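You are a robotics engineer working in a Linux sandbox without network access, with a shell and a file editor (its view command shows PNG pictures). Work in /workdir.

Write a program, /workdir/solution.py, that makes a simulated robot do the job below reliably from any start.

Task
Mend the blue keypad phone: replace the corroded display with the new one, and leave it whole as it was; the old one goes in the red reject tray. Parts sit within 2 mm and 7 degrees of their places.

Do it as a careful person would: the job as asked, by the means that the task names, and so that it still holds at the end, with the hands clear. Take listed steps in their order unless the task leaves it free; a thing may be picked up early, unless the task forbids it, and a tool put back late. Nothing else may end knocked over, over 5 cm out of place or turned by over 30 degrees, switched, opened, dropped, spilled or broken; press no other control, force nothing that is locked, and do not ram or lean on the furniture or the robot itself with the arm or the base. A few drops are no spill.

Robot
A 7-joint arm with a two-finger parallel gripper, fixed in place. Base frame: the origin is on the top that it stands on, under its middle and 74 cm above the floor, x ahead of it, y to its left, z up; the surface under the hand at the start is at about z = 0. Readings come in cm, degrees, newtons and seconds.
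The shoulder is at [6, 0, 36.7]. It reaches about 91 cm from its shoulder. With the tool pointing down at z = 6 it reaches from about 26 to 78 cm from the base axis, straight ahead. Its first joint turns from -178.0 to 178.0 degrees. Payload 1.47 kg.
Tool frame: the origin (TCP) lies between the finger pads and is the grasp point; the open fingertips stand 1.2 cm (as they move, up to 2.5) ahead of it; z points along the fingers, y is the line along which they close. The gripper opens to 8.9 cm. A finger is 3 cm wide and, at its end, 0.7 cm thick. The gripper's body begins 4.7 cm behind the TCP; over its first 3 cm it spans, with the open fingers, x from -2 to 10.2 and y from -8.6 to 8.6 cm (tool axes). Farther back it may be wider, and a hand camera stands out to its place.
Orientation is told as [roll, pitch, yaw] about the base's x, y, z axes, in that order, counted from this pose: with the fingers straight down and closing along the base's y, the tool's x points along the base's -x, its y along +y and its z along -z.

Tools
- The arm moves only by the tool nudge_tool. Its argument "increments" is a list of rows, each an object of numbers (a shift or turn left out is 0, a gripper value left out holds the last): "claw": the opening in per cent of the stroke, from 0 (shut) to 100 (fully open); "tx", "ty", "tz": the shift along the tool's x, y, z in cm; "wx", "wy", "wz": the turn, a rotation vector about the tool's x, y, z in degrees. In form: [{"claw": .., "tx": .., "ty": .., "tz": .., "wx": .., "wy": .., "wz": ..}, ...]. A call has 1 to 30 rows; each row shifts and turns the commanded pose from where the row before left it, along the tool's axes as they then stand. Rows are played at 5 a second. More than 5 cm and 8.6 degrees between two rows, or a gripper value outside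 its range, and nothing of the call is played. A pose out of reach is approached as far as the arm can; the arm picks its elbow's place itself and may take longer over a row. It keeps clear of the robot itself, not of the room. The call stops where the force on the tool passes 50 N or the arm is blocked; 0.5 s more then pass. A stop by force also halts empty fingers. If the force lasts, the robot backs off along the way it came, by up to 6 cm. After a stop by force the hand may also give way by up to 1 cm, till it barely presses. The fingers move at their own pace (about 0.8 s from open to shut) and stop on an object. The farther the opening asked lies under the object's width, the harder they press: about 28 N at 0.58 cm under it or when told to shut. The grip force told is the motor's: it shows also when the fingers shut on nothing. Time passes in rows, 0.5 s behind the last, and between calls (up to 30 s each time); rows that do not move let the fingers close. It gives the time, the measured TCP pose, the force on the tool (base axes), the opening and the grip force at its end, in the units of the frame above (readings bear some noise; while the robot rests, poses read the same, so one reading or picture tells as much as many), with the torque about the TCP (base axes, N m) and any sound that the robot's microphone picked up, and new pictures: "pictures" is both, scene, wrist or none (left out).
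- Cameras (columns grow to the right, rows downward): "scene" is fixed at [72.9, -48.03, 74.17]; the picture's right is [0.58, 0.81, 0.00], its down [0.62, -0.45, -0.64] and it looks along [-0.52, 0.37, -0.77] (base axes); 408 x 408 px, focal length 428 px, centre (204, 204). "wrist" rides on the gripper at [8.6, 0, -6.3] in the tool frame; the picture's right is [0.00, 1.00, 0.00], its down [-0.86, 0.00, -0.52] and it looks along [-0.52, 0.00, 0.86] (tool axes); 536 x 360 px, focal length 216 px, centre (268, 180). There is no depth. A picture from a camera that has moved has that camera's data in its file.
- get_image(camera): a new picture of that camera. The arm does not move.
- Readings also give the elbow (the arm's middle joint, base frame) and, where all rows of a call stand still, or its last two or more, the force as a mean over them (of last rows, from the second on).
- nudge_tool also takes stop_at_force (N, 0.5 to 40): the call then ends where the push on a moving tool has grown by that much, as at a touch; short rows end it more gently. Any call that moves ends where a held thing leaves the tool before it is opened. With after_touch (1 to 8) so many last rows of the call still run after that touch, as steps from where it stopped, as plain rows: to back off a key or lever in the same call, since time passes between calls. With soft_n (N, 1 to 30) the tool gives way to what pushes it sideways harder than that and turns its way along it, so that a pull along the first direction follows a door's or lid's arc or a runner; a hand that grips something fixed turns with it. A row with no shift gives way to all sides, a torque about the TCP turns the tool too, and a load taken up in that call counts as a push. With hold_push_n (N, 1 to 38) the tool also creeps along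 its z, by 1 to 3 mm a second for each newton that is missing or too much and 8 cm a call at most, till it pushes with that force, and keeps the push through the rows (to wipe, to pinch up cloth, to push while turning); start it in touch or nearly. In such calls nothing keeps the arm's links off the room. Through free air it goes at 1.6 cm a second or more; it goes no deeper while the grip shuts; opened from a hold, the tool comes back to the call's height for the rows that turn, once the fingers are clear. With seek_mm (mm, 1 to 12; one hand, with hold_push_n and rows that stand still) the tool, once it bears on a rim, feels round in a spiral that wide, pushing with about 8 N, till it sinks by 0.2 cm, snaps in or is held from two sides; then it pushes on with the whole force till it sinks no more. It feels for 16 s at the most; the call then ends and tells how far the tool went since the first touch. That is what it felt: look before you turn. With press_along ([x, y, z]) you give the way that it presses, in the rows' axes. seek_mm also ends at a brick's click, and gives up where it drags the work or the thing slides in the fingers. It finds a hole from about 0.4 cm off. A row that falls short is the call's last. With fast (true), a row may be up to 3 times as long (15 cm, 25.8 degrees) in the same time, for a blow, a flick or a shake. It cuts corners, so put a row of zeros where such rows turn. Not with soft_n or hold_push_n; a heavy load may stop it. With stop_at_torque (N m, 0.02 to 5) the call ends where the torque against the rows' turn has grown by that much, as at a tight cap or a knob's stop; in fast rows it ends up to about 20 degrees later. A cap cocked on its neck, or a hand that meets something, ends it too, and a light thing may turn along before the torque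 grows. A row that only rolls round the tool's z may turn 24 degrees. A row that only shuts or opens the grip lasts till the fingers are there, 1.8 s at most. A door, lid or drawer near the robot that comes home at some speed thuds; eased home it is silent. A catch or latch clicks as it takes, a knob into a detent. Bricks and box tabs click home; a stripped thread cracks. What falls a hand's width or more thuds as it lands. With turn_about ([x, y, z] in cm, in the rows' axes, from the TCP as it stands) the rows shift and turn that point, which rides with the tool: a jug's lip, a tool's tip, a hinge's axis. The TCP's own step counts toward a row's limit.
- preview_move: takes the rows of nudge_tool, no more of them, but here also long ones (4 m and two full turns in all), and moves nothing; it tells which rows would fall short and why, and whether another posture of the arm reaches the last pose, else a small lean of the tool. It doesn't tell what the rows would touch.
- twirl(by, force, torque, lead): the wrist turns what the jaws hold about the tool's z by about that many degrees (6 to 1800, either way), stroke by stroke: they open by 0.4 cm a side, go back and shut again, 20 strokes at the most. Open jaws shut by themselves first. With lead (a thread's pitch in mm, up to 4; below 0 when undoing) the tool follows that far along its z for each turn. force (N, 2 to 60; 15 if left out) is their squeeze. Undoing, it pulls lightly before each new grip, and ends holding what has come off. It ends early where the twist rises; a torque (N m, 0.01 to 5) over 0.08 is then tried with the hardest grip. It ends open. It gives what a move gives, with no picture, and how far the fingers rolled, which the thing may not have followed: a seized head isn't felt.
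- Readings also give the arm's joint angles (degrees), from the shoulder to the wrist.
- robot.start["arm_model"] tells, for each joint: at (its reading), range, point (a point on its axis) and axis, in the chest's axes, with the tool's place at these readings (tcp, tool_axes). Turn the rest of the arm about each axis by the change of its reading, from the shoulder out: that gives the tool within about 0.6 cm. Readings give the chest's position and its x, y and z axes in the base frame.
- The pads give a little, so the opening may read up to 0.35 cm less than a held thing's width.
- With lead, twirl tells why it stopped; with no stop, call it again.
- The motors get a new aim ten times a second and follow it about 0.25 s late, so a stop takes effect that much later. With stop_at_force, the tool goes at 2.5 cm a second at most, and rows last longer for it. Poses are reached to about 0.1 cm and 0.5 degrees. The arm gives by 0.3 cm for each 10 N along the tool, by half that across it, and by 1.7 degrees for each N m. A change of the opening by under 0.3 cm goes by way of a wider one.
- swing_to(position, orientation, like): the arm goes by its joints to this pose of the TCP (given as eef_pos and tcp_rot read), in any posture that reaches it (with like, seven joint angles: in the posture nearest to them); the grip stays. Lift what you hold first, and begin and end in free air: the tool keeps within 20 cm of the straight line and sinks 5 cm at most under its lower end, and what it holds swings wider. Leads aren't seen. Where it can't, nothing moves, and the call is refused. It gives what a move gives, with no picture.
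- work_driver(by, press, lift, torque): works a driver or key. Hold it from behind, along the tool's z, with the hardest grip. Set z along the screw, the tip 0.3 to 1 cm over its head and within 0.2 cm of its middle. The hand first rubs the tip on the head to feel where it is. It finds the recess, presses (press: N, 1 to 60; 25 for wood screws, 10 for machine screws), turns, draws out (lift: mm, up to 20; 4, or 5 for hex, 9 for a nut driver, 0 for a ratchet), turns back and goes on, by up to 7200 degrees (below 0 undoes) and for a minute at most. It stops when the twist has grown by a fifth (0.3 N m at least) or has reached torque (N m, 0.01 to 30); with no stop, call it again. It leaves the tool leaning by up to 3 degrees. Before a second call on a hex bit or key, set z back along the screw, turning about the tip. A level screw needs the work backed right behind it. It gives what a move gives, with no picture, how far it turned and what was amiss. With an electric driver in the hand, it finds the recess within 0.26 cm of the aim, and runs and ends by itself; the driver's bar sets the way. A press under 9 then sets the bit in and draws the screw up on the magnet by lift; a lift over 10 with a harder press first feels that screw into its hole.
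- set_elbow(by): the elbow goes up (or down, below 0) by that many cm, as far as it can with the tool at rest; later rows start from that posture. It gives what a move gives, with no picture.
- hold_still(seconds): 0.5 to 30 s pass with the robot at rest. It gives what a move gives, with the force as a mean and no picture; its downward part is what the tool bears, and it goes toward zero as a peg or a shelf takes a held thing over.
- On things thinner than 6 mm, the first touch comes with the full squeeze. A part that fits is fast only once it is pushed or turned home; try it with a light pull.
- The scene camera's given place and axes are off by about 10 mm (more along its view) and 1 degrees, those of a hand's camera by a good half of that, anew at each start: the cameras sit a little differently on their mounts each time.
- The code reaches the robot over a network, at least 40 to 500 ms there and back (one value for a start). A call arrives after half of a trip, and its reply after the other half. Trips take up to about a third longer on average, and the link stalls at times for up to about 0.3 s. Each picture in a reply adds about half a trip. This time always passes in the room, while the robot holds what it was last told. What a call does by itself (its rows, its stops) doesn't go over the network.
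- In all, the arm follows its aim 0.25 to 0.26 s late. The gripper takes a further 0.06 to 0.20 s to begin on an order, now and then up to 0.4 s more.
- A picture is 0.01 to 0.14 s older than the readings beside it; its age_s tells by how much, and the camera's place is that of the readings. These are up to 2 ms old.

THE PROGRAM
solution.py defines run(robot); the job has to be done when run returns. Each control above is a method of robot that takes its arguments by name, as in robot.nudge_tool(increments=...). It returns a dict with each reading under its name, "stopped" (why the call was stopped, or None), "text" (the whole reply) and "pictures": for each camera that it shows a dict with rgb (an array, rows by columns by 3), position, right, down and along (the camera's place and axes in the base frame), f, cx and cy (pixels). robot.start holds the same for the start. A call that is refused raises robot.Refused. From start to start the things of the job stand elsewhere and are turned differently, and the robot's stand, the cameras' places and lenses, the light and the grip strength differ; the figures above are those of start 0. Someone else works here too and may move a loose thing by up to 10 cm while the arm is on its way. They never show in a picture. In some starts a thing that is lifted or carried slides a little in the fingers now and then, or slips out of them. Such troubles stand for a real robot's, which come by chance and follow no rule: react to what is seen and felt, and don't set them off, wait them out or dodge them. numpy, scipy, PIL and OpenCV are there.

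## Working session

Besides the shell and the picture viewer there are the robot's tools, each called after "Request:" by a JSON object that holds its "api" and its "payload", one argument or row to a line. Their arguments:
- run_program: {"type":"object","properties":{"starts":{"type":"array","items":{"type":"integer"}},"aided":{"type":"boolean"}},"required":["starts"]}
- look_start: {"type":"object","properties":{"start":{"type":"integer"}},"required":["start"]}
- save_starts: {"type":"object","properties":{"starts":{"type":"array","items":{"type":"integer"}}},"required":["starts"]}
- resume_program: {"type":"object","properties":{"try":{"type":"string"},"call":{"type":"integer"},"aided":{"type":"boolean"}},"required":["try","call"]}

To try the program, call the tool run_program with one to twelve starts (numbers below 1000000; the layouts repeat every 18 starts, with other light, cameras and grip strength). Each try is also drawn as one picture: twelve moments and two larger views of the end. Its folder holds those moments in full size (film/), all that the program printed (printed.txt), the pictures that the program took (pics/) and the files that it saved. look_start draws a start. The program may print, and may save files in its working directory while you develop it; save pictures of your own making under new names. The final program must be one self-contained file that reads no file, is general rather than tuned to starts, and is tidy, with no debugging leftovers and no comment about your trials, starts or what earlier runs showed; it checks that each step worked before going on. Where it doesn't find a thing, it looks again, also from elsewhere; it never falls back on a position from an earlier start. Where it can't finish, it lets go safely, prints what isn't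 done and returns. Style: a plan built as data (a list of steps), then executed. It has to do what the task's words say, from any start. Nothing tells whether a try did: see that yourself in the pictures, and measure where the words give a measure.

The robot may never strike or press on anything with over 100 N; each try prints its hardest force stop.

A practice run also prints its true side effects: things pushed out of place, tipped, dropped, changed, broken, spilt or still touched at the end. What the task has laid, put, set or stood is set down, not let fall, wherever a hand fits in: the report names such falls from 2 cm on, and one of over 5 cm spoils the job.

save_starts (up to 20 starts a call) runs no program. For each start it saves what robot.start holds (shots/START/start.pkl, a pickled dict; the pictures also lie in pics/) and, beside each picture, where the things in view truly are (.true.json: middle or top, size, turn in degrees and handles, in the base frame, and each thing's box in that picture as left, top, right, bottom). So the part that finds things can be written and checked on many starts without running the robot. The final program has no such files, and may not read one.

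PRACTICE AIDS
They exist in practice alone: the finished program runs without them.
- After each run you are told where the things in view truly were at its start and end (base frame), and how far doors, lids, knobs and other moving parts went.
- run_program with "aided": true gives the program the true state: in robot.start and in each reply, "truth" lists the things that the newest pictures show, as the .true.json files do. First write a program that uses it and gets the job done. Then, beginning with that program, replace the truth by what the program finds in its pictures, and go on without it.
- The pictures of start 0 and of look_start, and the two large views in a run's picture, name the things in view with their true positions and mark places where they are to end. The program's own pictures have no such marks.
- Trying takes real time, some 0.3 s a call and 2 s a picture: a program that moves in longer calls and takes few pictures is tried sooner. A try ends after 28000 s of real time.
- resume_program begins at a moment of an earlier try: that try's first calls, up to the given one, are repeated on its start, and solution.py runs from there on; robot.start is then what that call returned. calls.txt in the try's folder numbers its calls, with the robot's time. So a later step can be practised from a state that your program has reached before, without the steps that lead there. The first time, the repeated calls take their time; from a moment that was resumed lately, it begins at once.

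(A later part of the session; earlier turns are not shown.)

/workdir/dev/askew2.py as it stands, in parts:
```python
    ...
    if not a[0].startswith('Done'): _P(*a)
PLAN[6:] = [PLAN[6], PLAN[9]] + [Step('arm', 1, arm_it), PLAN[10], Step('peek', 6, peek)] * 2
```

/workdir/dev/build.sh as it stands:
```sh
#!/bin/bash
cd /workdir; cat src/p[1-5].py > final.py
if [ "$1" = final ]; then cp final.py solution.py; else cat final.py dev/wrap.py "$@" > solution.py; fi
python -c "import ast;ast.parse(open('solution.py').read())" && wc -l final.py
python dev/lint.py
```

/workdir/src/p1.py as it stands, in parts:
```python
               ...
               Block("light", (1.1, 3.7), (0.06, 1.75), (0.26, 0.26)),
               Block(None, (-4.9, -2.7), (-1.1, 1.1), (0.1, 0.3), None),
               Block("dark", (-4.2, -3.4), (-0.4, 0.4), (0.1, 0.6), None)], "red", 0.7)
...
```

```bash
cd /workdir; cat src/p4.py
```

```text
# ---------------------------------------------------------------- the things and how to hold them

# A grip closes on "width" with the fingertips "tip" above the part's underside, at (x, y) in its frame.
# It closes across the part, or "endwise".  The hand may "lean" about the line of closing, or stand "skew" so that
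# the part turns as the fingers close.  With "feel" the fingertips first touch down on what is below.
# A round part counts as turned by "spin" without having moved.
Grip = namedtuple("Grip", "width tip x y endwise lean skew feel cost spin", defaults=(0, 0, False, 0, 0, False, 0, 0))
# A grasp adds the tool's pose in the part's frame, the part's pose in the tool's once held, and the opening.
Grasp = namedtuple("Grasp", "grip frame held opening")


def long_grips(width, tips):
    return [Grip(width, tip, x, cost=abs(x) + rank) for rank, tip in enumerate(tips)
            for x in (0, -1.2, 1.2, -2.5, 2.5, -4, 4)]


BOARD_GRIPS = (long_grips(4.5, (-0.35, -0.15))
               + [Grip(2.6, tip, -1.0, -0.6, feel=True, cost=cost) for tip, cost in ((0.12, 2.5), (0.22, 4))]
               + [Grip(4.5, 0.1, x, feel=True, cost=3 + rank / 4) for rank, x in enumerate((2.5, 0, -2.5, 4))]
               + [Grip(4.5, 0.05, lean=lean, feel=True, cost=5) for lean in (-20, 20)])
SPEAKER_GRIPS = [Grip(1.8, tip, cost=cost, spin=spin) for tip, cost in ((0.2, 0), (0.26, 1))
                 for spin in range(0, 360, 20)]
DISPLAY_GRIPS = [Grip(width, tip, x, 0, endwise, lean, skew, False,
                      endwise + abs(x) + 2 * rank + abs(skew) / 4 + (1 + abs(lean) / 15 if lean else 0))
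                 for width, endwise in ((3.8, False), (4.4, True))
                 for lean in (0, *range(-50, -5, 5), *range(10, 55, 5))
                 for rank, tip in enumerate((-0.45, 0.08) if lean else (0.15, 0.3))
                 for x in (0, -0.8, 0.8, -1.5, 1.5) for skew in (0, -8, 8)]


def grasps(grips):
    """Grasps for each grip, from either end and with a wide or narrow opening, sorted by width and opening."""
    groups = {}
    for grip, side, play in itertools.product(grips, (0, 180), (1.0, 0.5)):
        anchor = 1.5 * np.clip(grip.lean / 45, -1, 1)
        height = grip.tip + (1.5 - abs(anchor)) * np.sin(np.radians(abs(grip.lean)))
        spot = pose(yaw=90 * grip.endwise) @ pose(grip.x, grip.y, height, yaw=side)
        hand = pose(pitch=grip.lean) @ DOWN @ pose(x=-anchor, z=-fingertip(grip.width))
        grasp = Grasp(grip._replace(cost=grip.cost + 2 * (1 - play)), spot @ pose(yaw=grip.skew + grip.spin) @ hand,
                      inverse(spot @ hand), grip.width + play + abs(grip.skew) / 30)
        groups.setdefault((grip.width, grasp.opening), []).append(grasp)
    return groups


def fits_phone(grip):
    """Whether a part held this way can be put into the phone."""
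    return not (grip.endwise or grip.lean or grip.skew or grip.feel) and abs(grip.x) < 0.3 * grip.width


class Seat:
    """A part's place in the phone, and how the hand camera saw it there from the tool pose that took it out.

    The part may latch there, or lie inside a rib of that height, on which the fingertips come to rest.
    """

    def __init__(self, frame, latches=False, rib=-np.inf):
        self.frame, self.latches, self.rib = frame, latches, rib
        self.seen = self.tool = None


class Thing:
    """Something on the bench: its look, its latest pose, the heights at which it may lie flat, and its seat."""

    def __init__(self, name, shape, margin=0.05, grips=(), seat=None, levels=()):
        self.name, self.shape, self.margin = name, shape, margin
        self.grasps, self.seat = grasps(grips), seat
        self.levels = np.array([0, *levels, *([seat.frame[2, 3]] if seat else [])])
        self.frame = None
        self.sure = self.seated = False
        self.failed_grips, self.dead_ends = [], []

    def resting(self, frame):
        """The level pose that a measured one stands for, if the thing lies flat on something known; else None."""
        height = self.levels[np.argmin(np.abs(self.levels - frame[2, 3]))]
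        return levelled(frame, height) if abs(height - frame[2, 3]) < 0.25 and tilt(frame) < 12 else None

    def lies_flat(self):
        return self.resting(self.frame) is not None

    def may_slide(self):
        return self.frame[2, 3] == 0 or not self.lies_flat()

    def solids(self):
        return self.frame @ self.shape.frame, self.shape.solids

    def corners(self):
        frame, extents = self.solids()
        return place(frame, np.concatenate([corners(extent) for extent in extents]))


Load = namedtuple("Load", "part grasp held")
TRAY_FLOOR, STAND_TOP, BATTERY_TOP = 0.4, 1.27, 2.0
WALL = (-200, 200), (31, 60), (0, 100)  # in the frame of the phone's fixture, which is screwed to the bench
BACK = pose(z=-3.5)
CELL = 0.5
CRUISE = 2.9
SAG = 0.45  # room left under a load, whose end may droop if it slides in the fingers


class Bench:
    """Where everything is, and where there is room."""

    def __init__(self):
        window = Seat(pose(-3, 0, 2.0), rib=0.15)
        self.phone = Thing("phone", PHONE)
        self.cover = Thing("battery cover", COVER, 0.05, long_grips(5.6, (0.1, 0.4)), Seat(pose(z=3.3), True))
        self.housing = Thing("inner housing", HOUSING, 0.05, long_grips(5.4, (0.4, 0.8)), Seat(pose(z=1.9), True))
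        self.board = Thing("circuit board", BOARD, 0.05, BOARD_GRIPS, Seat(pose(z=2.5)), [BATTERY_TOP])
        self.speaker = Thing("speaker", SPEAKER, 0.05, SPEAKER_GRIPS, Seat(pose(-3.8, 0, 2.6), rib=0.27), PLATE.z[1:])
        self.old_display = Thing("corroded display", OLD_DISPLAY, 0.05, DISPLAY_GRIPS, window, [TRAY_FLOOR])
        self.new_display = Thing("new display", NEW_DISPLAY, 0.05, DISPLAY_GRIPS, window, [STAND_TOP])
        self.stand = Thing("display stand", STAND, 0.1)
        self.tray = Thing("reject tray", TRAY, 0.3)
        self.leaflet = Thing("leaflet", LEAFLET, 1.0)
        self.things = list(vars(self).values())
        marks = np.arange(-REACH, REACH, CELL)
        self.cells = np.dstack([*np.meshgrid(marks, marks), np.zeros((len(marks),) * 2)])
        self.table = np.zeros(self.cells.shape[:2], bool)

    def others(self, thing):
        return [other for other in self.things if other is not thing and other.frame is not None]

    def obstacles(self, skip=None, floor=0.0, margin=0.0):
        groups = [boxes(np.eye(4), PEDESTAL, max(margin, 0.3)),
                  boxes(np.eye(4), [((-200, 200), (-200, 200), (-10, floor))])]
        groups += [] if self.phone.frame is None else [boxes(self.phone.frame, [WALL])]
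        groups += [boxes(*thing.solids(), max(margin, thing.margin)) for thing in self.others(skip)]
        return Boxes(*map(np.concatenate, zip(*groups)))

    def has_room(self, tools, part, *widths):
        """For each tool pose, whether the hand can be there with its fingers at these openings."""
        hand = HAND + [extent for width in widths for extent in fingers(width)]
        return in_reach(tools) & ~collides(tools, hand, self.obstacles(part))

    def passable(self, tools, width, load):
        """For each tool pose, whether hand and load pass well clear of everything, and above all loose things."""
        blocked = collides(tools, HAND + fingers(width), self.obstacles(load and load.part, CRUISE, 0.35))
        if load:
            blocked |= collides(raised(tools @ load.held, -SAG), load.part.shape.solids,
                                self.obstacles(load.part, CRUISE - SAG, 0.35))
        return in_reach(tools) & ~blocked

    def free_grasps(self, part, frame):
        """The grasps for which the hand has room on its way in to a part in this pose, each with its cost."""
        for (width, opening), group in part.grasps.items():
            tools = frame @ np.array([grasp.frame for grasp in group])
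            free = np.flatnonzero(self.has_room(tools, part, width, opening))
            for back in (3.5, 2.2, 1.0):
                free = free[self.has_room(tools[free] @ pose(z=-back), part, opening)] if len(free) else free
            if len(free):
                bulk = HAND + [extent for extent in fingers(opening) if extent[2][1] < 0]
                tight = sum(1.0 * collides(tools[free], bulk, self.obstacles(part), gap) for gap in (0.3, 0.6, 1.0))
                costs = tight + np.abs(polar(tools[free])[:, 5]) / 60
                for grip, tool in part.failed_grips:
                    same_way = (tools[free, :3, :3] * tool[:3, :3]).sum(axis=(1, 2)) > 2.8
                    costs += 2 * same_way + 1.5 * (grip.width == width)
                yield from ((group[index].grip.cost + cost, group[index]) for index, cost in zip(free, costs))

    def ways(self, start, goal, width, load=None):
        """Free ways from start to goal, low ones first.  A hand that starts in a tight spot may work out of it."""
        first, last = polar(start), polar(goal)

        def is_free(stations):
            free = self.passable(from_polar(stations), width, load)
            return free | ((effort(first, stations) < 3) & (np.cumsum(free) == 0) & tight_start & free.any())

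        tight_start, tight_goal = ~self.passable(np.array([start, goal]), width, load)
        for rise in () if tight_goal else (1.0, 4.0, 12.0) if load else (12.0,):
            plain = (route for route in plain_routes(first, last, rise)
                     if is_free(np.concatenate([steps(*ends) for ends in zip(route, route[1:])])).all())
            yield from map(legs, itertools.islice(plain, 0, 7, 3))
            route = winding_route(first, last, rise, is_free)
            if route:
                yield legs(route)

    def over(self, tool, load, way_in=SINK):
        """The nearest pose back along the way in at which the load can be carried, or None."""
        tools = twist(np.outer(np.arange(1.0, 5, 0.1), [*-way_in, 0, 0, 0])) @ tool
        free = np.flatnonzero(self.passable(tools, load.grasp.grip.width, load))
        return tools[free[1]] if len(free) > 1 else None

    def chart(self, view):
        """Note where a view shows bare table top."""
        pixels = view.project(self.cells.reshape(-1, 3)).reshape(*self.table.shape, 2)
        steep = np.linalg.norm(self.cells - view.frame[:3, 3], axis=2) < 2.5 * view.frame[2, 3]
        self.table |= steep & (sample(view.evidence("table", 1.0), pixels) > 0.3)

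    def gaps(self, part, points, taken=()):
        """How far each of these rows of points is from the table's edge and from things other than the part."""
        free = cv2.morphologyEx(self.table.astype(np.uint8), cv2.MORPH_CLOSE, np.ones((3, 3)))
        for outline in [thing.corners() for thing in self.others(part)] + list(taken):
            cv2.fillConvexPoly(free, cv2.convexHull(np.round((outline[:, :2] + REACH) / CELL).astype(np.int32)), 0)
        return sample(CELL * cv2.distanceTransform(free, cv2.DIST_L2, 5), (points[..., :2] + REACH) / CELL + 0.5)

    def room(self, part, frames, taken=()):
        """The least gap around the part if it lay in each of these poses."""
        return self.gaps(part, place(frames, part.shape.edges[::2]), taken).min(axis=1)

    def parking(self, part, taken=()):
        """Free places on the table for a part, the best first: near, roomy and in line with the phone."""
        if part is self.housing:  # the board travels over the gap between them, and must not wedge in it
            taken = [*taken, place(self.phone.frame, corners((PLATE.x, np.add(PLATE.y, (-2, 2)), PLATE.z)))]
        marks = np.arange(-42, 42, 1.5)
        spots = np.array(list(itertools.product(marks, marks, [0], [0], [0], (0, -35, 35, -70, 70, 90, 180))))
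        frames = self.phone.frame @ twist(spots)
        room = self.room(part, frames, taken)
        detour = np.linalg.norm(frames[:, :2, 3] - part.frame[:2, 3], axis=1) + np.hypot(*spots[:, :2].T)
        bearing, radius = polar(frames @ DOWN).T[:2]
        swing, wanted = np.abs(bearing - polar(self.phone.frame @ DOWN)[0]), 1.7 + np.ptp(part.shape.edges[:, 0]) / 7
        cost = (detour / 2 + 5 * np.maximum(0, wanted - room) + np.abs(spots[:, 5]) / 5
                + np.maximum(0, 26 - radius) + np.maximum(0, swing - 35) / 3)
        for dead_end in part.dead_ends:
            cost += 15 * (np.linalg.norm(frames[:, :2, 3] - dead_end[:2, 3], axis=1) < 8)
        usable = np.flatnonzero((room > 1.5) & (radius > 22))
        return frames[usable[np.argsort(cost[usable])][:1500]]

    def slides(self, part):
        """Ways for a part to slide, best first, each as its frame turned to face that way and the shifts."""
        core, slides = part.shape.solids[:1] + [(0.7, -0.7), (0.7, -0.7), (0, 0)], []
        sides = (90, 180, 270) if part is self.board else (0, 90, 180, 270)  # the board's speaker lies loose in it
        for side, length in itertools.product(sides, (3.5, 6)):
            facing = part.frame @ pose(yaw=side)
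            shifts = twist(np.outer(np.linspace(0, length, 10), [*levelled(facing)[:3, 0], 0, 0, 0]))
            end = shifts[-1] @ part.frame
            stays_up = self.gaps(part, end[None, None, :3, 3]).min() > 1 or distance(end, self.phone.frame) < 11
            if stays_up and not collides(raised(shifts[3:] @ part.frame, 0.6), core, self.obstacles(part)).any():
                openness = np.minimum(self.gaps(part, place(end[None], part.shape.edges)), 3).mean()
                grippable = any(self.free_grasps(part, levelled(end))) or any(self.free_grasps(part, end))
                slides.append((openness + 3 * grippable + min(polar(end)[1], 26) / 3, facing, shifts))
        return [slide[1:] for slide in sorted(slides, key=lambda slide: -slide[0])]

    def shoves(self, part):
        """Strokes of the shut fingers, as tool poses, that have room and make a part slide."""
        for facing, shifts in self.slides(part):
            rear, flank, _ = np.abs(place(inverse(facing) @ part.frame, part.shape.edges)).max(axis=0)
            for aside, depth, (turn, gap) in itertools.product((0, -0.4, 0.4, -0.8, 0.8), (0.6, 0.1),
                                                               ((90, 1.4), (-90, 1.4), (0, 2), (180, 2))):
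                spot = facing @ pose(-rear, aside * flank)
                start = levelled(spot, max(spot[2, 3] - depth, 0.15) + fingertip(0)) @ pose(-gap, yaw=turn) @ DOWN
                if self.has_room(start[None], None, 0)[0] and self.has_room(shifts @ start, part, 0).all():
                    yield shifts @ start


# ---------------------------------------------------------------- where parts are to go

class Target:
    """A place for a part: the poses that will do, and a test whether the part is there."""
    base = None
    exact = False

    def __init__(self, bench, part):
        self.bench, self.part = bench, part

    def approaches(self, goals, load):
        """Goals at which the hand has room, no two alike, each with the tool pose to carry the load to."""
        bench, grasp = self.bench, load.grasp
        tools = raised(goals @ inverse(grasp.held), 0.1 if self.exact else 0.6)
        goals = goals[bench.has_room(tools, self.part, grasp.grip.width, grasp.opening)
                      & bench.has_room(tools @ BACK, self.part, grasp.opening)
                      & (self.exact | (np.abs(polar(tools)[:, 5]) < 120))]
        while len(goals):
            goal = goals[0]
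            over = bench.over(goal @ inverse(load.held), load)
            if over is not None:
                yield goal, over
            apart = np.linalg.norm(goals[:, :3, 3] - goal[:3, 3], axis=1)
            goals = goals[(apart > 0.9) | (goals[:, :3, 0] @ goal[:3, 0] < 0.9)]


class OnTable(Target):
    def goals(self):
        """Places with a straight way back to the phone first.  The cover leaves the nearest one to the housing."""
        bench, taken = self.bench, []
        if self.part is bench.cover and bench.housing.seated:
            taken = [place(spot, HOUSING.edges) for spot in bench.parking(bench.housing)[:1]]
        goals = bench.parking(self.part, taken)
        if self.part.seat.tool is None or not len(goals):
            return goals
        return goals[np.argsort(~self.lead_home(goals), kind="stable")]

    def lead_home(self, goals):
        """For each goal, whether the part can be held there as it is in its seat, and be brought straight over that."""
        bench, part, seat = self.bench, self.part, self.part.seat
        load, width = Load(part, None, inverse(seat.tool) @ seat.seen), np.ptp(part.shape.edges[:, 1]) + 1
        tools = goals @ inverse(load.held)
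        there, home = polar(raised(tools, seat.seen[2, 3] + 2.5)), polar(raised(seat.tool, 2.5))
        easy = bench.has_room(tools, part, width) & (np.abs(there[:, 5]) < max(60, abs(home[5]) + 10))
        for share in np.linspace(0, 0.9, 10):
            if easy.any():
                easy[easy] = bench.passable(from_polar(there[easy] * (1 - share) + home * share), width, load)
        return easy

    def reached(self):
        frame = self.part.frame
        return frame[2, 3] < 0.25 and tilt(frame) < 3 and self.bench.room(self.part, frame[None])[0] > 1.0


class Aside(OnTable):
    """A short way off from where the part lies now."""

    def __init__(self, bench, part):
        super().__init__(bench, part)
        self.origin = part.frame[:3, 3]

    def goals(self):
        goals = super().goals()
        apart = np.linalg.norm(goals[:, :3, 3] - self.origin, axis=1)
        return goals[(apart > 1) & (apart < 10)]


class OnBattery(Target):
    """The thin board rests on the battery, where the fingers can get below its edges again."""
    REST = pose(1.8, 0, BATTERY_TOP)

    def __init__(self, bench, part):
        super().__init__(bench, part)
        self.base = bench.housing

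    def goals(self):
        return np.array([self.base.frame @ self.REST @ pose(yaw=yaw) for yaw in (0, 180)])

    def reached(self):
        x, y, z = offset(self.base.frame @ self.REST, self.part.frame)[:3]
        return abs(x) < 1.5 and abs(y) < 1.0 and abs(z) < 0.3 and tilt(self.part.frame) < 3


class InTray(Target):
    def __init__(self, bench, part):
        super().__init__(bench, part)
        self.base = bench.tray

    def inside(self, frames, margin):
        outline = place(inverse(self.base.frame) @ frames, self.part.shape.edges)
        return (np.abs(outline) < [5.7 - margin, 4.2 - margin, 1.6]).all(axis=(-2, -1))

    def goals(self):
        """Poses near the tray's middle first.  Tipped onto one end, the part can go where the hand must lean."""
        spots = np.array(list(itertools.product(np.arange(-3, 3.1, 0.75), np.arange(-1.5, 1.6, 0.75), [0],
                                                [0], [0], range(0, 360, 30))))
        tips = np.array([0, -10, 10, -20, 20, -30, 30])
        rests = np.array([pose(z=TRAY_FLOOR + 2.2 * np.sin(np.radians(abs(tip))), pitch=tip) for tip in tips])
        level = self.base.frame @ twist(spots)
        turn = np.degrees(np.arccos(np.clip(level[:, :3, 0] @ self.part.frame[:3, 0], -1, 1)))
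        cost = (np.hypot(*spots[:, :2].T) + turn / 60)[:, None] + np.abs(tips) / 8
        usable = self.inside(level, 0.7)
        return (level[usable, None] @ rests).reshape(-1, 4, 4)[np.argsort(cost[usable].ravel())]

    def reached(self):
        return self.inside(self.part.frame, -0.3) and self.part.frame[2, 3] > TRAY_FLOOR / 2


class InPhone(Target):
    exact = True

    def goals(self):
        return (self.bench.phone.frame @ self.part.seat.frame)[None]

    def miss(self, frame):
        """By how much a pose is off the seat: sideways and upward at the worst point, and upward on average."""
        edges = self.part.shape.edges
        shift = place(inverse(self.part.seat.seen) @ frame, edges) - edges
        return np.linalg.norm(shift[:, :2], axis=1).max(), shift[:, 2].max(), shift[:, 2].mean()

    def reached(self):
        return self.part.seated
```

```bash
cd /workdir; head -330 src/p5.py
```

```text
# ---------------------------------------------------------------- the job

PLAIN, SEEN, MADE_OUT, GLIMPSED = 0.68, 0.62, 0.5, 0.4
# How far a thing may be from where it is believed to be: three shifts and three turns.
FLAT = (0.5, 0.5, 0.01, 0.1, 0.1, 3)
LEVEL = (0.8, 0.8, 0.05, 0.3, 0.3, 6)
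BETWEEN = (0.2, 0.1, 0.01, 0.1, 0.1, 1)
SLID = (0.6, 0.1, 0.4, 1.5, 8, 1.5)
TIPPED = (0.2, 0.2, 0.1, 8, 8, 1)
NEARBY = (0.3, 0.3, 0.15, 1.5, 1.5, 2.5)
ANYHOW = (0.6, 0.6, 0.6, 8, 8, 6)
# Spots about the aim at which a part is offered to its seat, one after the other.
AROUND = [(0, 0), (0, 0), (0.07, 0), (-0.07, 0), (0, 0.06), (0, -0.06), (0, 0),
          (0.13, 0), (-0.13, 0), (0.06, 0.06), (-0.06, -0.06), (0.06, -0.06), (-0.06, 0.06)]


class Mender:
    """Finds, takes and puts the parts, and checks each time that it has worked."""

    def __init__(self, robot):
        self.arm, self.bench = Arm(robot), Bench()
        self.first_pose = self.arm.pose
        self.first_view = self.overview = self.arm.mask(View(robot.start["pictures"]["wrist"], self.arm.wrist))
        self.scene_view = View(robot.start["pictures"]["scene"], self.arm.scene)
        self.load = None

    # ---- getting about

    def way_to(self, goal, width, onward=()):
        """A free route to a pose that the arm can follow, together with the legs onward from it, or None."""
        ways = self.bench.ways(self.arm.pose, goal, width, self.load)
        return next((way for way in itertools.islice(ways, 4) if self.arm.can_drive([*way, *onward])), None)

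    def drive(self, way):
        self.arm.drive(way, 2.5 if self.load else 4.4)
        self.check_load()

    def travel(self, goal):
        """Go to a pose by a free route; tells whether there was one."""
        way = self.way_to(goal, self.arm.width)
        if way is not None:
            self.drive(way)
        return way is not None

    def regroup(self, bearing):
        """Take the empty hand up into free air, at this bearing if it can get there, and straighten the arm."""
        self.arm.lift_elbow()
        now = polar(self.arm.pose)
        for station in ([bearing, 34, 32, 0, 0, 0], [now[0], 34, 32, 0, 0, now[5]], now + [0, 3, 16, 0, 0, 0]):
            if self.travel(from_polar(np.array(station))):
                return self.arm.straighten(self.arm.pose)

    def unwind(self):
        if self.arm.is_wound() and not self.load:
            self.regroup(polar(self.arm.pose)[0])

    def check_load(self):
        if self.load and self.arm.width < self.load.grasp.grip.width - 0.4:
            raise Slip("the part is no longer between the fingers")

    # ---- looking

    def look(self):
        view = self.arm.look(0.35)
        if self.bench.leaflet.frame is not None:
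            view.hide(self.bench.leaflet.corners(), 2)
        if self.load:
            view.hide(place(self.arm.pose @ self.load.held, self.load.part.shape.edges), 6)
        return view

    def look_at(self, point, height, apart_from=None):
        """A view of a point from the nearest pose that shows it and its surroundings, or None."""
        height, marks = 7 if self.load else height, np.arange(-12, 12.1, 2)
        spots = np.array(list(itertools.product(point[0] + marks, point[1] + marks, [height],
                                                [0], [0], range(0, 360, 30))))
        tools = twist(spots) @ DOWN
        eyes = tools @ inverse(self.first_pose) @ self.first_view.frame
        around = point + np.array([(x, y, 0) for x in (-4, 0, 4) for y in (-4, 0, 4)])
        pixels = self.first_view.project(around, eye=eyes)
        hidden = 1 - self.first_view.shows(pixels.reshape(-1, 2)).reshape(len(tools), -1).mean(axis=1)
        cost = (np.linalg.norm(eyes[:, :3, 3] - point, axis=1) + 20 * hidden + np.abs(polar(tools)[:, 5]) / 30
                + np.linalg.norm(pixels[:, 4] - self.first_view.centre, axis=1) / 40
                + 2 * np.maximum(0, 24 - polar(tools)[:, 1]))
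        usable = self.bench.passable(tools, STROKE, self.load) & (hidden < 0.5)
        if apart_from is not None:
            usable &= np.linalg.norm(eyes[:, :3, 3] - apart_from.frame[:3, 3], axis=1) > 8
        rays = twist(np.c_[np.linspace(point, eyes[usable, :3, 3], 12)[3:].reshape(-1, 3),
                           np.zeros((9 * usable.sum(), 3))])
        usable[usable] = ~collides(rays, [((-1, 1),) * 3], self.bench.obstacles()).reshape(9, -1)[1:].any(axis=0)
        self.unwind()
        for tool in tools[usable][np.argsort(cost[usable])][:40:5]:
            if self.travel(tool):
                if not self.load:
                    self.arm.set_opening(STROKE)
                view = self.look()
                self.bench.chart(view)
                return view
        return None

    def confirm(self, thing, view):
        """Whether a view shows a thing about where it is believed to be; corrects its pose if so."""
        spread = FLAT if thing.seated else NEARBY if thing.seat else LEVEL
        frame, score = track(thing.shape, thing.frame, [view], spread)
        thing.sure = score > SEEN
        if thing.sure:
            self.note(thing, frame, [view])
        return thing.sure

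    def note(self, thing, frame, views):
        """Take a measured pose as the thing's own, made exact in height where it lies flat."""
        bench, flat = self.bench, thing.resting(frame)
        if flat is not None:
            frame = levelled(polish(thing.shape, flat, views, flat, np.array(FLAT)), flat[2, 3])
        if thing.frame is not None and distance(thing.frame, frame) > 0.8:
            thing.failed_grips.clear()
        thing.frame, thing.sure = frame, True
        if thing is bench.new_display and frame[2, 3] == STAND_TOP:
            bench.stand.frame = levelled(frame)

    def close_up(self, part, expected):
        """Pose of a part between the fingers.  Its expected height and tilt stand unless it has plainly slid."""
        view = self.arm.picture("wrist", 1.0)
        frame, score = track(part.shape, expected, [view], BETWEEN)
        if not part.seated:
            slid, slid_score = track(part.shape, frame, [view], SLID)
            blur = 0.17, 2, 1.5 if part.seat.latches else 2.5
            if slid_score > score + 0.025 and np.abs(offset(expected, slid)[2:5] / blur).max() > 1:
                frame, score = slid, slid_score
        if score < MADE_OUT:
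            raise Trouble(f"the {part.name} cannot be made out between the fingers")
        return frame

    def candidates(self, thing, view, heights, spread, count):
        """Poses of a thing that a view suggests, best first.  Neither the tray nor a look-alike is taken for it."""
        tray = self.bench.tray
        if view is None:
            return []
        if thing is not tray and thing.shape.clue == tray.shape.clue:
            view.hide(tray.corners(), 2)
        found = search(thing.shape, view, heights, spread, count)
        found += [] if thing.frame is None else [track(thing.shape, thing.frame, [view], spread)]
        if thing.shape in LOOK_ALIKE:
            found = [fit for fit in found if fit[1] > quality(LOOK_ALIKE[thing.shape], fit[0], [view])]
        return sorted(found, key=lambda fit: -fit[1])

    def likely_spots(self, thing, heights):
        """Points to look at for a thing, and from how high: its last place, hints from afar, then all around."""
        if thing.frame is not None:
            yield thing.frame[:3, 3], 10
        afar = self.arm.picture("scene")
        if self.bench.leaflet.frame is not None:
            afar.hide(self.bench.leaflet.corners(), 2)
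        for view in (afar, self.overview):
            for frame, score in search(thing.shape, view, heights, LEVEL, 2)[:1]:
                if score > GLIMPSED:
                    yield frame[:3, 3], 10
        for spot in ((0, 0), (17, 3), (-20, 0), (0, -12), (-20, -12), (17, -12), (20, 14), (-35, 0), (30, 0)):
            yield place(self.bench.phone.frame, np.array([[*spot, 0]]))[0], 18

    def pin_down(self, thing, frames, views, spread):
        """Whether close views bear out one of these poses.  Notes it if so; a flat one wins a near tie."""
        frame, score = best_fit(track(thing.shape, frame, views, spread) for frame in frames)
        if score <= SEEN:
            return False
        for share in (1, 1, 0.5):
            frame, score = track(thing.shape, frame, views, np.multiply(spread, share))
        flat, flat_score = best_fit(track(thing.shape, levelled(frame, level), views, LEVEL) for level in thing.levels)
        self.note(thing, flat if flat_score > score - 0.05 else frame, views)
        return True

    def find(self, thing):
        """Search for a thing until two close views agree on its pose."""
        heights, spread = ((0, 0.6, 1.3, 2.0, 2.7, 3.5), ANYHOW) if thing.seat else ((0,), LEVEL)
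        for point, height in self.likely_spots(thing, heights):
            for _ in range(3):
                first = self.look_at(point, height)
                found = self.candidates(thing, first, heights, spread, 3)
                if not found or found[0][1] < GLIMPSED:
                    break
                moved = np.linalg.norm(found[0][0][:2, 3] - point[:2])
                point, was_close, height = found[0][0][:3, 3], height == 10 and moved < 4, 10
                if was_close:
                    second = self.look_at(point, height, first)
                    again = self.candidates(thing, second, heights, spread, 2)
                    frames = [frame for frame, _ in found + again]
                    frames += [crossing([frames[0], frame], [first, second]) for frame, _ in again[:1]]
                    if self.pin_down(thing, frames, [first, second] if second else [first], spread):
                        return
                    break
        raise Lost(f"the {thing.name} was not found")

    # ---- the first look round

    def rise_over(self, point):
        """Go above a point, higher than anything on the bench, with the arm straight and the camera outward."""
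        arm, start, goal = self.arm, polar(self.arm.pose), polar(pose(*point) @ DOWN)
        over = np.r_[goal[0], max(goal[1], 31), 32, 0, 0, 0]
        self.drive(legs([start, np.r_[start[0], max(start[1], 31), max(start[2], 32), start[3:]]]))
        if not (arm.is_wound() and arm.straighten(from_polar(over))):
            up = polar(arm.pose)
            self.drive(legs([up, np.r_[over[:2], up[2:]], over]))

    def scan_from(self, point):
        """Look around from high above a point for the phone and the leaflet."""
        bench, arm = self.bench, self.arm
        self.rise_over(point)
        overhead = arm.pose
        for turn in (0, 70, -70):
            arm.move(overhead @ pose(yaw=turn), 4)
            view = arm.look()
            for thing in (bench.phone, bench.leaflet):
                found = search(thing.shape, view, [0], LEVEL, 4) if thing.frame is None else []
                if found and found[0][1] > PLAIN:
                    thing.frame = levelled(found[0][0])
                    if thing is bench.phone:
                        self.overview = view
                        view.learn_table(thing.frame)
                        self.scene_view.learn_table(thing.frame)
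            if bench.phone.frame is not None and bench.leaflet.frame is not None:
                return

    def find_phone(self):
        """Look for the phone where the first pictures hint at it, then in the middle of the scene."""
        hints = [hint for view in (self.first_view, self.scene_view) for hint in search(PHONE, view, [0], LEVEL, 2)]
        points = [frame[:3, 3] for frame, score in sorted(hints, key=lambda hint: -hint[1])[:1] if score > SEEN]
        for point in points + [self.scene_view.lift(self.scene_view.centre[None], 0)[0]]:
            self.scan_from(point)
            if self.bench.phone.frame is not None:
                return
        raise Lost("the phone was not found")

    def survey(self):
        """Measure the phone closely, the camera's own error with it, and chart the free table around it."""
        bench, views = self.bench, [self.overview]
        self.unwind()
        bearing, radius = polar(bench.phone.frame @ DOWN)[:2]
        for aside, out, height, turn in ((0, 5, 19, 0), (-2, 2, 11, 90), (0, 2, 9, 0), (2, 2, 11, -90)):
            station = np.array([bearing + np.degrees(aside / radius), max(radius, 22) + out, height, 0, 0, turn])
            if self.travel(from_polar(station)):
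                views.append(self.arm.look())
        phone = calibrate(views, bench.phone.frame)
        if len(views) < 3 or quality(PHONE, phone, views) < SEEN:
            raise Trouble("the phone could not be measured")
        bench.phone.frame = max((phone, phone @ pose(yaw=180)),
                                key=lambda frame: quality(COVER, frame @ bench.cover.seat.frame, views[1:]))
        for part in (bench.cover, bench.housing, bench.board, bench.old_display):
            part.frame = bench.phone.frame @ part.seat.frame
            part.sure = part.seated = True
        if bench.leaflet.frame is not None:
            bench.leaflet.frame = levelled(track(LEAFLET, bench.leaflet.frame, views, LEVEL)[0])
        for view in views:
            bench.chart(view)
            if bench.leaflet.frame is not None:
                view.hide(bench.leaflet.corners(), 2)

    def locate(self, name):
        self.find(getattr(self.bench, name))

    # ---- taking

    def options(self, part, target):
        """Grasps that might do, best first, each with the place to bring the part to: the target or a halfway stop."""
        options, halfway, flat = [], self.resting_place(part), part.lies_flat()
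        for cost, grasp in self.bench.free_grasps(part, part.frame):
            tool = self.bench.phone.frame @ part.seat.frame @ inverse(grasp.held)
            if part.seated:
                cost += 10 * (abs(polar(tool)[5]) > 110) + 20 * (not fits_phone(grasp.grip))
            if not target.exact or (flat and fits_phone(grasp.grip) and tool[:3, 0] @ part.seat.tool[:3, 0] > 0):
                options.append((cost, grasp, target))
            if not isinstance(target, type(halfway)):
                options.append((cost + 7, grasp, halfway))
        return [option[1:] for option in sorted(options, key=lambda option: option[0])]

    def choose(self, part, target):
        """The best grasp and stop with which the part can be taken and brought on, and the way to it; or None."""
        bench, arm, goals, tries = self.bench, self.arm, {}, 0
        for grasp, stop in self.options(part, target):
            tool, load = part.frame @ grasp.frame, Load(part, grasp, grasp.held)
            clear = bench.over(tool, load, tool[:3, 2])
            if clear is None or not bench.passable((tool @ BACK)[None], grasp.opening, None)[0]:
                continue
            if stop not in goals:
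                goals[stop] = stop.goals()
            places = list(itertools.islice(stop.approaches(goals[stop], load), 4))
            if not places:
                continue
            if abs(arm.width - grasp.opening) > 0.3:
                arm.set_opening(grasp.opening)
            there_and_back = [tool[None], clear[None]]
            way = self.way_to(tool @ BACK, grasp.opening, there_and_back)
            for goal, over in places if way is not None else ():
                carry = next(bench.ways(clear, over, grasp.grip.width, load), None)
                if carry is not None and arm.can_drive([*way, clear[None], *carry, (goal @ inverse(grasp.held))[None]]):
                    return grasp, way, stop
            tries += 1
            if tries == 30:
                break
        return None

    def take(self, part, grasp, way):
        """Go to the part, look at it once more, grip it and lift it."""
        arm, grip, expected = self.arm, grasp.grip, part.frame
        part.failed_grips.append((grip, expected @ grasp.frame))
        arm.set_opening(grasp.opening)
        self.drive(way)
        if not self.confirm(part, self.look()) or distance(part.frame, expected) > 0.8:
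            raise Trouble(f"the {part.name} is not where it was")
        tool, part.sure = part.frame @ grasp.frame, False
        arm.move(tool @ pose(z=-2.0))
        touched = arm.reach_in(tool) if part.lies_flat() and not grip.feel else arm.feel(tool, tool[:3, 2], 0.4)
        miss = offset(tool, arm.pose)
        if miss[2] < (-0.3 if touched else min(-0.3, 1.3 * grip.tip)):
            raise Trouble(f"the fingers did not get down beside the {part.name}")
        if part.seat.seen is None:
            part.seat.seen, part.seat.tool = self.close_up(part, part.frame), tool
        part.seated = False
        arm.set_opening(grip.width - 0.6)
        if not -0.35 < arm.width - grip.width < 0.45:
            arm.set_opening(grasp.opening)
            raise Trouble(f"the fingers did not close on the {part.name}")
        self.load = Load(part, grasp, pose(x=-miss[0], z=-miss[2]) @ grasp.held)
        part.failed_grips.clear()
        clear = self.bench.over(arm.pose, self.load, tool[:3, 2])
        arm.move(arm.pose @ pose(z=-1.0), 0.12)
        self.check_load()
        if clear is not None:
            arm.move(clear, 0.5)
```

```bash
cd /workdir; tail -n +331 src/p5.py; cat dev/wrap.py
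```

```text
    # ---- putting

    def carry(self, target):
        """Bring the load over the best free goal of the target; gives that goal."""
        self.load.part.frame = self.arm.pose @ self.load.held
        for goal, over in itertools.islice(target.approaches(target.goals(), self.load), 6):
            if self.travel(over):
                return goal
        raise Trouble(f"there is no way to carry the {self.load.part.name} to its place")

    def put(self, target):
        """Set the load down at the target, where things may have been moved meanwhile, and let go of it."""
        bench, part = self.bench, self.load.part
        for _ in range(3):
            goal = self.carry(target)
            if target.base is bench.tray:
                before = bench.tray.frame
                if not self.confirm(bench.tray, self.look()):
                    self.find(bench.tray)
                if distance(before, bench.tray.frame) > 0.5:
                    continue
            tool = goal @ inverse(self.load.held)
            touched = self.arm.feel(tool, SINK, 0.6)
            self.check_load()
            if touched and self.arm.pose[2, 3] < tool[2, 3] + 0.7:
                self.release()
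                self.arm.move(self.arm.pose @ BACK, 0.7)
                self.confirm(part, self.look())
                return
            self.arm.move(raised(tool, CRUISE + 0.2))
            for thing in [target.base] if target.base else [bench.tray, bench.new_display]:
                if thing is not part:
                    self.find(thing)
        raise Trouble(f"the {part.name} could not be set down")

    def release(self, push=0.0):
        part, grasp, held = self.load
        part.frame, self.load = self.arm.pose @ held, None
        self.arm.set_opening(grasp.opening, push)

    def fit(self, target):
        """Put the load into its seat in the phone, and check that it lies there as it did, and has latched."""
        arm, part = self.arm, self.load.part
        wanted = arm.latches + part.seat.latches
        self.carry(target)
        self.insert(target)
        if part.seat.latches and arm.latches < wanted:
            arm.sink(0.7, 12)
        self.release(0.15 * part.seat.latches)
        part.frame = self.close_up(part, part.seat.seen)
        aside, above, _ = target.miss(part.frame)
        arm.move(arm.pose @ BACK, 0.7)
        self.confirm(part, self.look())
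        if not part.seat.latches:
            part.seated = aside < 0.13 and -0.3 < above < 0.11
        elif aside < 0.25 and above < 0.6:
            part.seated = arm.latches >= wanted or self.press_home(part, wanted)
        if not part.seated:
            raise Trouble(f"the {part.name} does not lie in its seat")

    def insert(self, target):
        """Lower the load into its seat, at the aim and then at spots around it, until it goes all the way.

        The housing is offered only once: where it stops short, its rim may have tipped the board.
        """
        arm, (part, grasp, _) = self.arm, self.load
        clear, play = (1.0, 0.35) if part.seat.latches else (0.5, 0.07)
        for aside in AROUND[:1] if part is self.bench.housing else AROUND:
            held = inverse(arm.pose) @ self.close_up(part, arm.pose @ self.load.held)
            self.load, goal = Load(part, grasp, held), part.seat.seen @ pose(*aside)
            tools = raised(target.goals() @ inverse(held) @ pose(y=held[1, 3]), 0.15)
            if not self.bench.has_room(tools, part, grasp.grip.width, grasp.opening)[0]:
                raise Trouble(f"the {part.name} has slid too far in the fingers")
            arm.line_up(raised(goal, clear), held)
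            arm.sink(clear + 0.4)
            self.check_load()
            above_rib = arm.pose[2, 3] - fingertip(grasp.grip.width) - goal[2, 3] - part.seat.rib
            if min(target.miss(arm.pose @ held)[2], above_rib) < play:
                return
            arm.move(raised(arm.pose, clear + 0.2), 0.15)
        raise Trouble(f"the {part.name} does not go into its seat")

    def press_home(self, part, wanted):
        """Press a part down with the shut fingertips; tells whether the wanted count of latches is then reached."""
        arm, top = self.arm, part.shape.solids[:, 2, 1].max()
        tool = min((part.seat.seen @ pose(z=top + fingertip(0), yaw=side) @ DOWN for side in (0, 180)),
                   key=lambda tool: abs(polar(tool)[5]))
        if self.travel(raised(tool, 2.0)):
            arm.set_opening(0)
            for force in (20, 32):
                if arm.latches < wanted:
                    arm.feel(tool, SINK, 1.6, force)
            arm.move(raised(tool, 2.0))
        return arm.latches >= wanted

    # ---- mishaps

    def resting_place(self, part):
        return (OnBattery if part is self.bench.board else OnTable)(self.bench, part)

    def lay_down(self):
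        """Lower the load where it is until it rests on something, and let go."""
        self.arm.feel(raised(self.arm.pose, -(self.arm.pose @ self.load.held)[2, 3]), SINK, 0.3)
        self.release()

    def shove(self, part):
        """Slide a part that cannot be gripped where it lies away from what it leans on or lies next to."""
        arm = self.arm
        for stroke in itertools.islice(self.bench.shoves(part), 12):
            way = self.way_to(raised(stroke[0], 5), arm.width, [stroke[:1], stroke[1:]])
            if way is not None:
                self.drive(way)
                arm.set_opening(0)
                if arm.feel(stroke[0], SINK, 0):
                    arm.move(raised(arm.pose, 0.2))
                arm.play(arm.rows(line(arm.pose, stroke[-1] @ inverse(stroke[0]) @ arm.pose, 0.3)), stop_at_force=6)
                return arm.move(raised(arm.pose, 5), 0.7)

    def make_room(self, part):
        """Help a part that cannot be gripped: take the housing away from beside the board, or slide the part."""
        housing = self.bench.housing
        part.failed_grips.clear()
        crowded = part is self.bench.board and collides(part.frame, BOARD.solids, boxes(*housing.solids()), 1.5)[0]
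        if not (crowded and part.frame[2, 3] < 1.5 and self.shift(housing, Aside(self.bench, housing))):
            self.shove(part)

    def back_off(self):
        """Draw the empty hand back along its axis until it is clear of everything."""
        tools = self.arm.pose @ twist(np.outer(np.arange(0, 4.1, 0.5), [0, 0, -1, 0, 0, 0]))
        self.arm.move(tools[np.argmax([*self.bench.passable(tools[:-1], self.arm.width, None), True])], 0.7)

    def work_free(self):
        """Ease a blocked arm some way outward, up and back toward upright, by whatever path has room."""
        now = polar(self.arm.pose)
        relief = np.r_[0, 6, 10, -now[3:5], -np.clip(now[5], -40, 40)]
        for shares in RANDOM.uniform(size=(30, 6)):
            leg = from_polar(steps(now, now + shares * relief))
            if self.bench.passable(leg, self.arm.width, None).all():
                return self.arm.follow(leg)

    def recover(self, trouble):
        """After a mishap, end with empty fingers above the bench."""
        if self.load:
            part = self.load.part
            try:
                if not isinstance(trouble, Slip):
                    return self.put(self.resting_place(part))
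            except Slip:
                pass
            except Trouble:
                with contextlib.suppress(Trouble):
                    if self.load:
                        self.lay_down()
            if self.load:
                self.release()
            part.frame, part.sure = levelled(part.frame), False
        for _ in range(2):
            with contextlib.suppress(Trouble):
                self.back_off()
                if isinstance(trouble, Blocked):
                    self.work_free()
                return

    # ---- the steps

    def ascertain(self, part):
        if not (part.sure or part.seated):
            self.find(part)

    def shift(self, part, target):
        """Bring a part to the target, or halfway where one grasp will not do for both ends; tells whether it could."""
        self.ascertain(part)
        self.unwind()
        choice = self.choose(part, target)
        if choice is None:
            self.regroup(polar(part.frame @ DOWN)[0])
            choice = self.choose(part, target)
        if choice is None:
            return False
        grasp, way, stop = choice
        if stop is not target:
            part.dead_ends.append(part.frame)
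        self.take(part, grasp, way)
        (self.fit if stop.exact else self.put)(stop)
        return True

    def transfer(self, name, destination):
        """Move a part until it is seen to be at its destination."""
        part = getattr(self.bench, name)
        target = destination(self.bench, part)
        for _ in range(4):
            self.ascertain(part)
            if target.reached():
                return
            stubborn = part.may_slide() and len(part.failed_grips) > 2
            if stubborn or not self.shift(part, target):
                part.sure = False
                if part.may_slide():
                    self.make_room(part)
                raise Trouble(f"there is no way to take hold of the {part.name}")
        raise Trouble(f"the {part.name} has not come to its place")

    def sees_speaker_in(self, ring):
        """Whether the speaker is seen to lie flat in its ring, from where the hand is or else from other sides."""
        views = [self.look()]
        for doubts in range(3):
            if doubts:
                views += filter(None, [self.look_at(ring[:3, 3], 8, views[-1])])
            frame, score = track(SPEAKER, ring, views[-2:], TIPPED)
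            if score > MADE_OUT and distance(frame, ring) < 0.2 and tilt(frame) < 3.5:
                return True
        return False

    def restore_speaker(self):
        """Put the loose speaker back into its ring on the board, by way of the table, if it has jumped out."""
        board, speaker = self.bench.board, self.bench.speaker
        ring = board.seat.seen @ inverse(board.seat.frame) @ speaker.seat.frame
        speaker.seat.seen, speaker.seat.tool = ring, board.seat.tool
        for _ in range(4):
            if self.sees_speaker_in(ring):
                return
            speaker.seated = speaker.sure = False
            speaker.frame = ring if speaker.frame is None else speaker.frame
            self.transfer("speaker", OnTable)
            self.transfer("speaker", InPhone)
        raise Trouble("the speaker does not stay in its ring")

    def seat_anew(self, name):
        """Take up a part that may have been knocked out of its seat, and put it in again."""
        part = getattr(self.bench, name)
        part.seated = part.sure = False
        self.transfer(name, InPhone)

    def stand_clear(self):
        """Lift the open hand well above the work."""
        station = polar(self.arm.pose)
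        self.arm.set_opening(STROKE)
        self.travel(from_polar(np.r_[station[0], max(station[1], 28), max(station[2], 18), 0, 0, 0]))

    def perform(self, step):
        """Do a step, and try it again whatever slips or shifts.  A mishap over the phone calls for its repairs."""
        vain_searches = 0
        for tries_left in reversed(range(step.tries)):
            try:
                return step.action(self, *step.arguments)
            except (Trouble, self.arm.robot.Refused) as trouble:
                site = levelled(self.arm.pose)
                self.recover(trouble)
                vain_searches += isinstance(trouble, Lost)
                if not tries_left or vain_searches == 3:
                    raise
                print(f"Trying again: {trouble}.")
            for repair in step.repairs:
                if distance(site, self.bench.phone.frame) < 11:
                    self.perform(repair)


Step = namedtuple("Step", "title tries action arguments repairs", defaults=((), ()))
SPEAKER_CHECK = Step("see that the speaker lies in its ring", 8, Mender.restore_speaker)
BOARD_REPAIRS = [
    Step("put the inner housing aside", 12, Mender.transfer, ("housing", OnTable)),
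    Step("put the circuit board on its pins anew", 12, Mender.seat_anew, ("board",)),
    SPEAKER_CHECK,
]
PLAN = [
    Step("find the phone", 2, Mender.find_phone),
    Step("measure the phone and the room around it", 2, Mender.survey),
    Step("find the new display", 3, Mender.locate, ("new_display",)),
    Step("find the reject tray", 3, Mender.locate, ("tray",)),
    Step("take off the battery cover", 12, Mender.transfer, ("cover", OnTable)),
    Step("take out the inner housing with the battery", 12, Mender.transfer, ("housing", OnTable)),
    Step("lift out the circuit board", 12, Mender.transfer, ("board", OnBattery)),
    Step("put the corroded display in the reject tray", 12, Mender.transfer, ("old_display", InTray)),
    Step("seat the new display", 16, Mender.transfer, ("new_display", InPhone)),
    Step("put the circuit board back on its pins", 12, Mender.transfer, ("board", InPhone)),
    SPEAKER_CHECK,
    Step("snap the inner housing back", 12, Mender.transfer, ("housing", InPhone), BOARD_REPAIRS),
    Step("snap the battery cover back", 12, Mender.transfer, ("cover", InPhone)),
    Step("move the hand clear", 2, Mender.stand_clear),
]


def run(robot):
    mender = Mender(robot)
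    for index, step in enumerate(PLAN):
        try:
            mender.perform(step)
        except (Trouble, robot.Refused) as trouble:
            print(f"Stopped: {trouble}.")
            print("Not done:", "; ".join(later.title for later in PLAN[index:]) + ".")
            return
        print(f"Done: {step.title}.")


# ======== DEV HARNESS
import pickle, time, traceback, functools
np.set_printoptions(precision=2, suppress=True, linewidth=200)
_LOG = open('log.txt', 'w'); _T0 = time.process_time(); _S = dict(t=0, n=0, W={}, m=None, depth=0)
_print = print
def log(*a): _print('[%5.0f c%3d cpu%4.0f]' % (_S['t'], _S['n'], time.process_time() - _T0), *a, file=_LOG, flush=True)
def print(*a): log('PRINT', *a); _print(*a)
NAMES = {id(SPEAKER): 'round speaker', id(COVER): 'blue battery cover', id(HOUSING): 'grey inner housing', id(BOARD): 'red circuit board', id(OLD_DISPLAY): 'corroded display',
         id(NEW_DISPLAY): 'new display', id(TRAY): 'red reject tray', id(LEAFLET): 'leaflet', id(PHONE): 'phone fascia'}
def PF(F):
    m = _S['m']; P = m.bench.phone.frame if m and m.bench.phone.frame is not None else np.eye(4)
    G = inverse(P) @ F; return '(%.2f %.2f %.2f yaw %.1f tilt %.1f)' % (*G[:3, 3], heading(G), tilt(G))
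def TR(shape):
    t = _S['W'].get(NAMES.get(id(shape)))
    return '' if not t else 'TRUE ' + PF(pose(*t['centre'][:2], t['foot_top_z'][0], yaw=t['yaw']))[:-9] + 'tilt %s)' % t['tilt']
class Spy:
    def __init__(s, r): s.r = r; s.start = r.start; s.Refused = r.Refused
    def __getattr__(s, name):
        def call(**k):
            if name == 'nudge_tool' and 'inject' in globals(): 
                o = inject(s, k)
                if o: return o
            j0, e0 = (_S['m'].arm.joints, _S['m'].arm.elbow_height) if _S['m'] else (0, 0)
            try: o = getattr(s.r, name)(**k)
            except s.r.Refused as e: log('      REFUSED', name, e); raise
            _S['n'] += name != 'preview_move'; _S['t'] = o.get('t', _S['t'])
            for t in o.get('truth') or []: _S['W'][t['name']] = t
            extra = [x for x in o['text'].split('\n') if x.startswith(('heard', 'the '))]
            if name == 'preview_move':
                if 'would fall short' in o: log('      preview', len(k['increments']), o['would fall short'][:110])
            elif name == 'nudge_tool':
                if extra or (o['stopped'] and 'changed by' not in o['stopped']): log('      EVENT', o['stopped'], extra)
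            elif name == 'set_elbow': log('      ELBOW', j0.round(), e0, '->', np.array(o['joint angles']).round(), o['elbow'], extra or '', offset(_S['m'].arm.pose, pose(*o['eef_pos']))[:3])
            elif name == 'swing_to': log('      swing', np.array(k['like']).round(), np.array(o['joint angles']).round(), extra or '')
            elif name == 'get_image':
                m = _S['m']; log('      picture', k['camera'], extra or '')
                pickle.dump(dict(pic=o['pictures'][k['camera']], truth=o.get('truth'), pose=m.arm.pose, width=m.arm.width, error=m.arm.wrist.error, table=m.arm.wrist.table,
                                 things={t.name: t.frame for t in m.bench.things}, load=m.load and (m.load.part.name, m.load.held)), open('%03d.pkl' % _S['n'], 'wb'))
            return o
        return call
def _wrap(owner, name, after=None, before=None):
    f = getattr(owner, name) if owner else globals()[name]
    @functools.wraps(f)
    def g(*a, **k):
        if before: before(*a, **k)
        _S['depth'] += name in ('search', 'calibrate')
        try: r = f(*a, **k)
        finally: _S['depth'] -= name in ('search', 'calibrate')
        if after: after(r, *a, **k)
        return r
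    setattr(owner, name, g) if owner else globals().__setitem__(name, g)
_wrap(None, 'track', lambda r, sh, st, v, sp: _S['depth'] or log('    track', NAMES.get(id(sh)), len(v), 'q %.2f' % r[1], PF(r[0]), 'from', PF(st), TR(sh)))
_wrap(None, 'search', lambda r, sh, *a: log('    search', NAMES.get(id(sh)), ' '.join('%.2f %s' % (q, PF(F)) for F, q in r), TR(sh)))
_wrap(None, 'calibrate', lambda r, v, p: log('    calibrate', len(v), offset(np.eye(4), v[0].camera.error), 'phone', r[:3, 3], heading(r), 'q', [round(quality(PHONE, r, [x]), 2) for x in v],
      'dir', [round(quality(COVER, r @ pose(z=3.3, yaw=y), v[1:]), 3) for y in (0, 180)], v[0].camera.table))
_wrap(Mender, 'choose', lambda r, m, part, t: log('  choose', part.name, type(t).__name__, r and (tuple(r[0].grip), r[0].opening, 'psi %.0f' % polar(part.frame @ r[0].frame)[5], type(r[2]).__name__)))
_wrap(Mender, 'carry', lambda r, m, t: log('  carried to', PF(r), 'at', PF(m.arm.pose @ m.load.held)))
_wrap(Mender, 'look_at', lambda r, m, p, h, a=None: log('  look_at', PF(pose(*p)), h, r and (PF(m.arm.pose), 'psi %.0f' % polar(m.arm.pose)[5])))
_wrap(Mender, 'close_up', lambda r, m, p, e: log('  close_up', offset(e, r), 'vs seen', p.seat.seen is not None and offset(p.seat.seen, r), 'in tool', offset(m.arm.pose @ DOWN, r), 'w', m.arm.width))
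_wrap(Mender, 'press_home', lambda r, m, p, w: log('  pressed', r))
_wrap(Mender, 'note', lambda r, m, t, f, v: log('    noted', t.name, PF(t.frame), TR(t.shape)))
_wrap(Mender, 'drive', lambda r, m, w: log('      joints', m.arm.joints.round()))
_wrap(InPhone, 'miss', lambda r, t, f: log('    miss', np.array(r), offset(t.part.seat.seen, f)))
_wrap(Arm, 'line_up', lambda r, a, g, h: log('    lined', offset(g, a.pose @ h)))
_wrap(Arm, 'sink', lambda r, a, d, f=2.5: d > .31 and log('    sink', r, 'F', f, 'z %.2f' % a.pose[2, 3]))
_wrap(Arm, 'feel', lambda r, a, g, d, b, f=2.5: log('    feel', r, 'F', f, 'miss', (inverse(_S['m'].bench.phone.frame)[:3, :3] @ (a.pose[:3, 3] - g[:3, 3])), _S['m'].load and PF(a.pose @ _S['m'].load.held)))
_wrap(Mender, '__init__', None, lambda m, r: _S.__setitem__('m0', m))
_init = Mender.__init__
def _i(m, r): _init(m, r); _S['m'] = m
Mender.__init__ = _i
_run = run
def run(robot):
    try: _run(Spy(robot))
    except Exception: log(traceback.format_exc()); _print(traceback.format_exc()[-1500:])
    log('END')
_wrap(Arm, 'reach_in', lambda r, a, g: log('    reach_in', r, offset(g, a.pose)))
_wrap(Arm, 'set_opening', lambda r, a, w, p=0: abs(a.width - w) > .2 and log('    opening', w, a.width))
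_wrap(Mender, 'shove', lambda r, m, p: log('  shove ended at', PF(m.arm.pose)), lambda m, p: log('  shove', PF(p.frame), [(PF(f), np.linalg.norm(s[-1][:3, 3])) for f, s in m.bench.slides(p)[:3]]))
_wrap(Mender, 'work_free', lambda r, m: log('  worked free', polar(m.arm.pose), m.arm.joints.round()))
_wrap(Mender, 'sees_speaker_in', lambda r, m, g: log('  speaker in ring', r, TR(SPEAKER)))
```

```bash
cd /workdir; sed -i 's/Block(None, (-4.9, -2.7), (-1.1, 1.1), (0.1, 0.3), None)/Block(None, (-4.9, -2.7), (-1.1, 1.1), (0.1, 0.27), None)/' src/p1.py; sed -i 's/PLAN\[10\]/PLAN[11]/' dev/askew2.py; cat dev/askew2.py; dev/build.sh dev/spk.py
```

```text
# practice: offer the housing askew once, let the program cope, then look under it
_take = Mender.take
_A = dict(on=False, offers=0)
def take(m, part, grasp, way):
    if not (_A['on'] and part is m.bench.housing): return _take(m, part, grasp, way)
    _A['on'] = False
    a = (2.2, 3)[int(abs(m.scene_view.frame[0, 3]) * 1000) % 2]
    log('ASKEW', a)
    _take(m, part, grasp._replace(frame=grasp.frame @ pose(z=1.0) @ pose(pitch=a) @ pose(z=-1.2)), way)
    _A['offers'] = 4
Mender.take = take
_insert = Mender.insert
def insert(m, target):
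    if not _A['offers']: return _insert(m, target)
    part = m.load.part
    for k in range(4):
        part.seated = True
        try: return _insert(m, target)
        except Slip: raise
        except Trouble:
            if k == 3: raise
        finally: part.seated = False; _A['offers'] = 0
Mender.insert = insert
def arm_it(m): _A['on'] = True
def peek(m):
    m.bench.housing.seated = False
    m.transfer('housing', OnTable)
    m.look_at(m.bench.board.frame[:3, 3], 7)
    t, s = _S['W']['red circuit board'], _S['W']['round speaker']
    _print('UNDER', (inverse(m.bench.phone.frame) @ [*t['centre'], 1])[:2], t['foot_top_z'], t['tilt'], s['foot_top_z'])
_P = _print
def print(*a):
    log('PRINT', *a)
    if not a[0].startswith('Done'): _P(*a)
PLAN[6:] = [PLAN[6], PLAN[9]] + [Step('arm', 1, arm_it), PLAN[11], Step('peek', 6, peek)] * 2
1803 final.py
```

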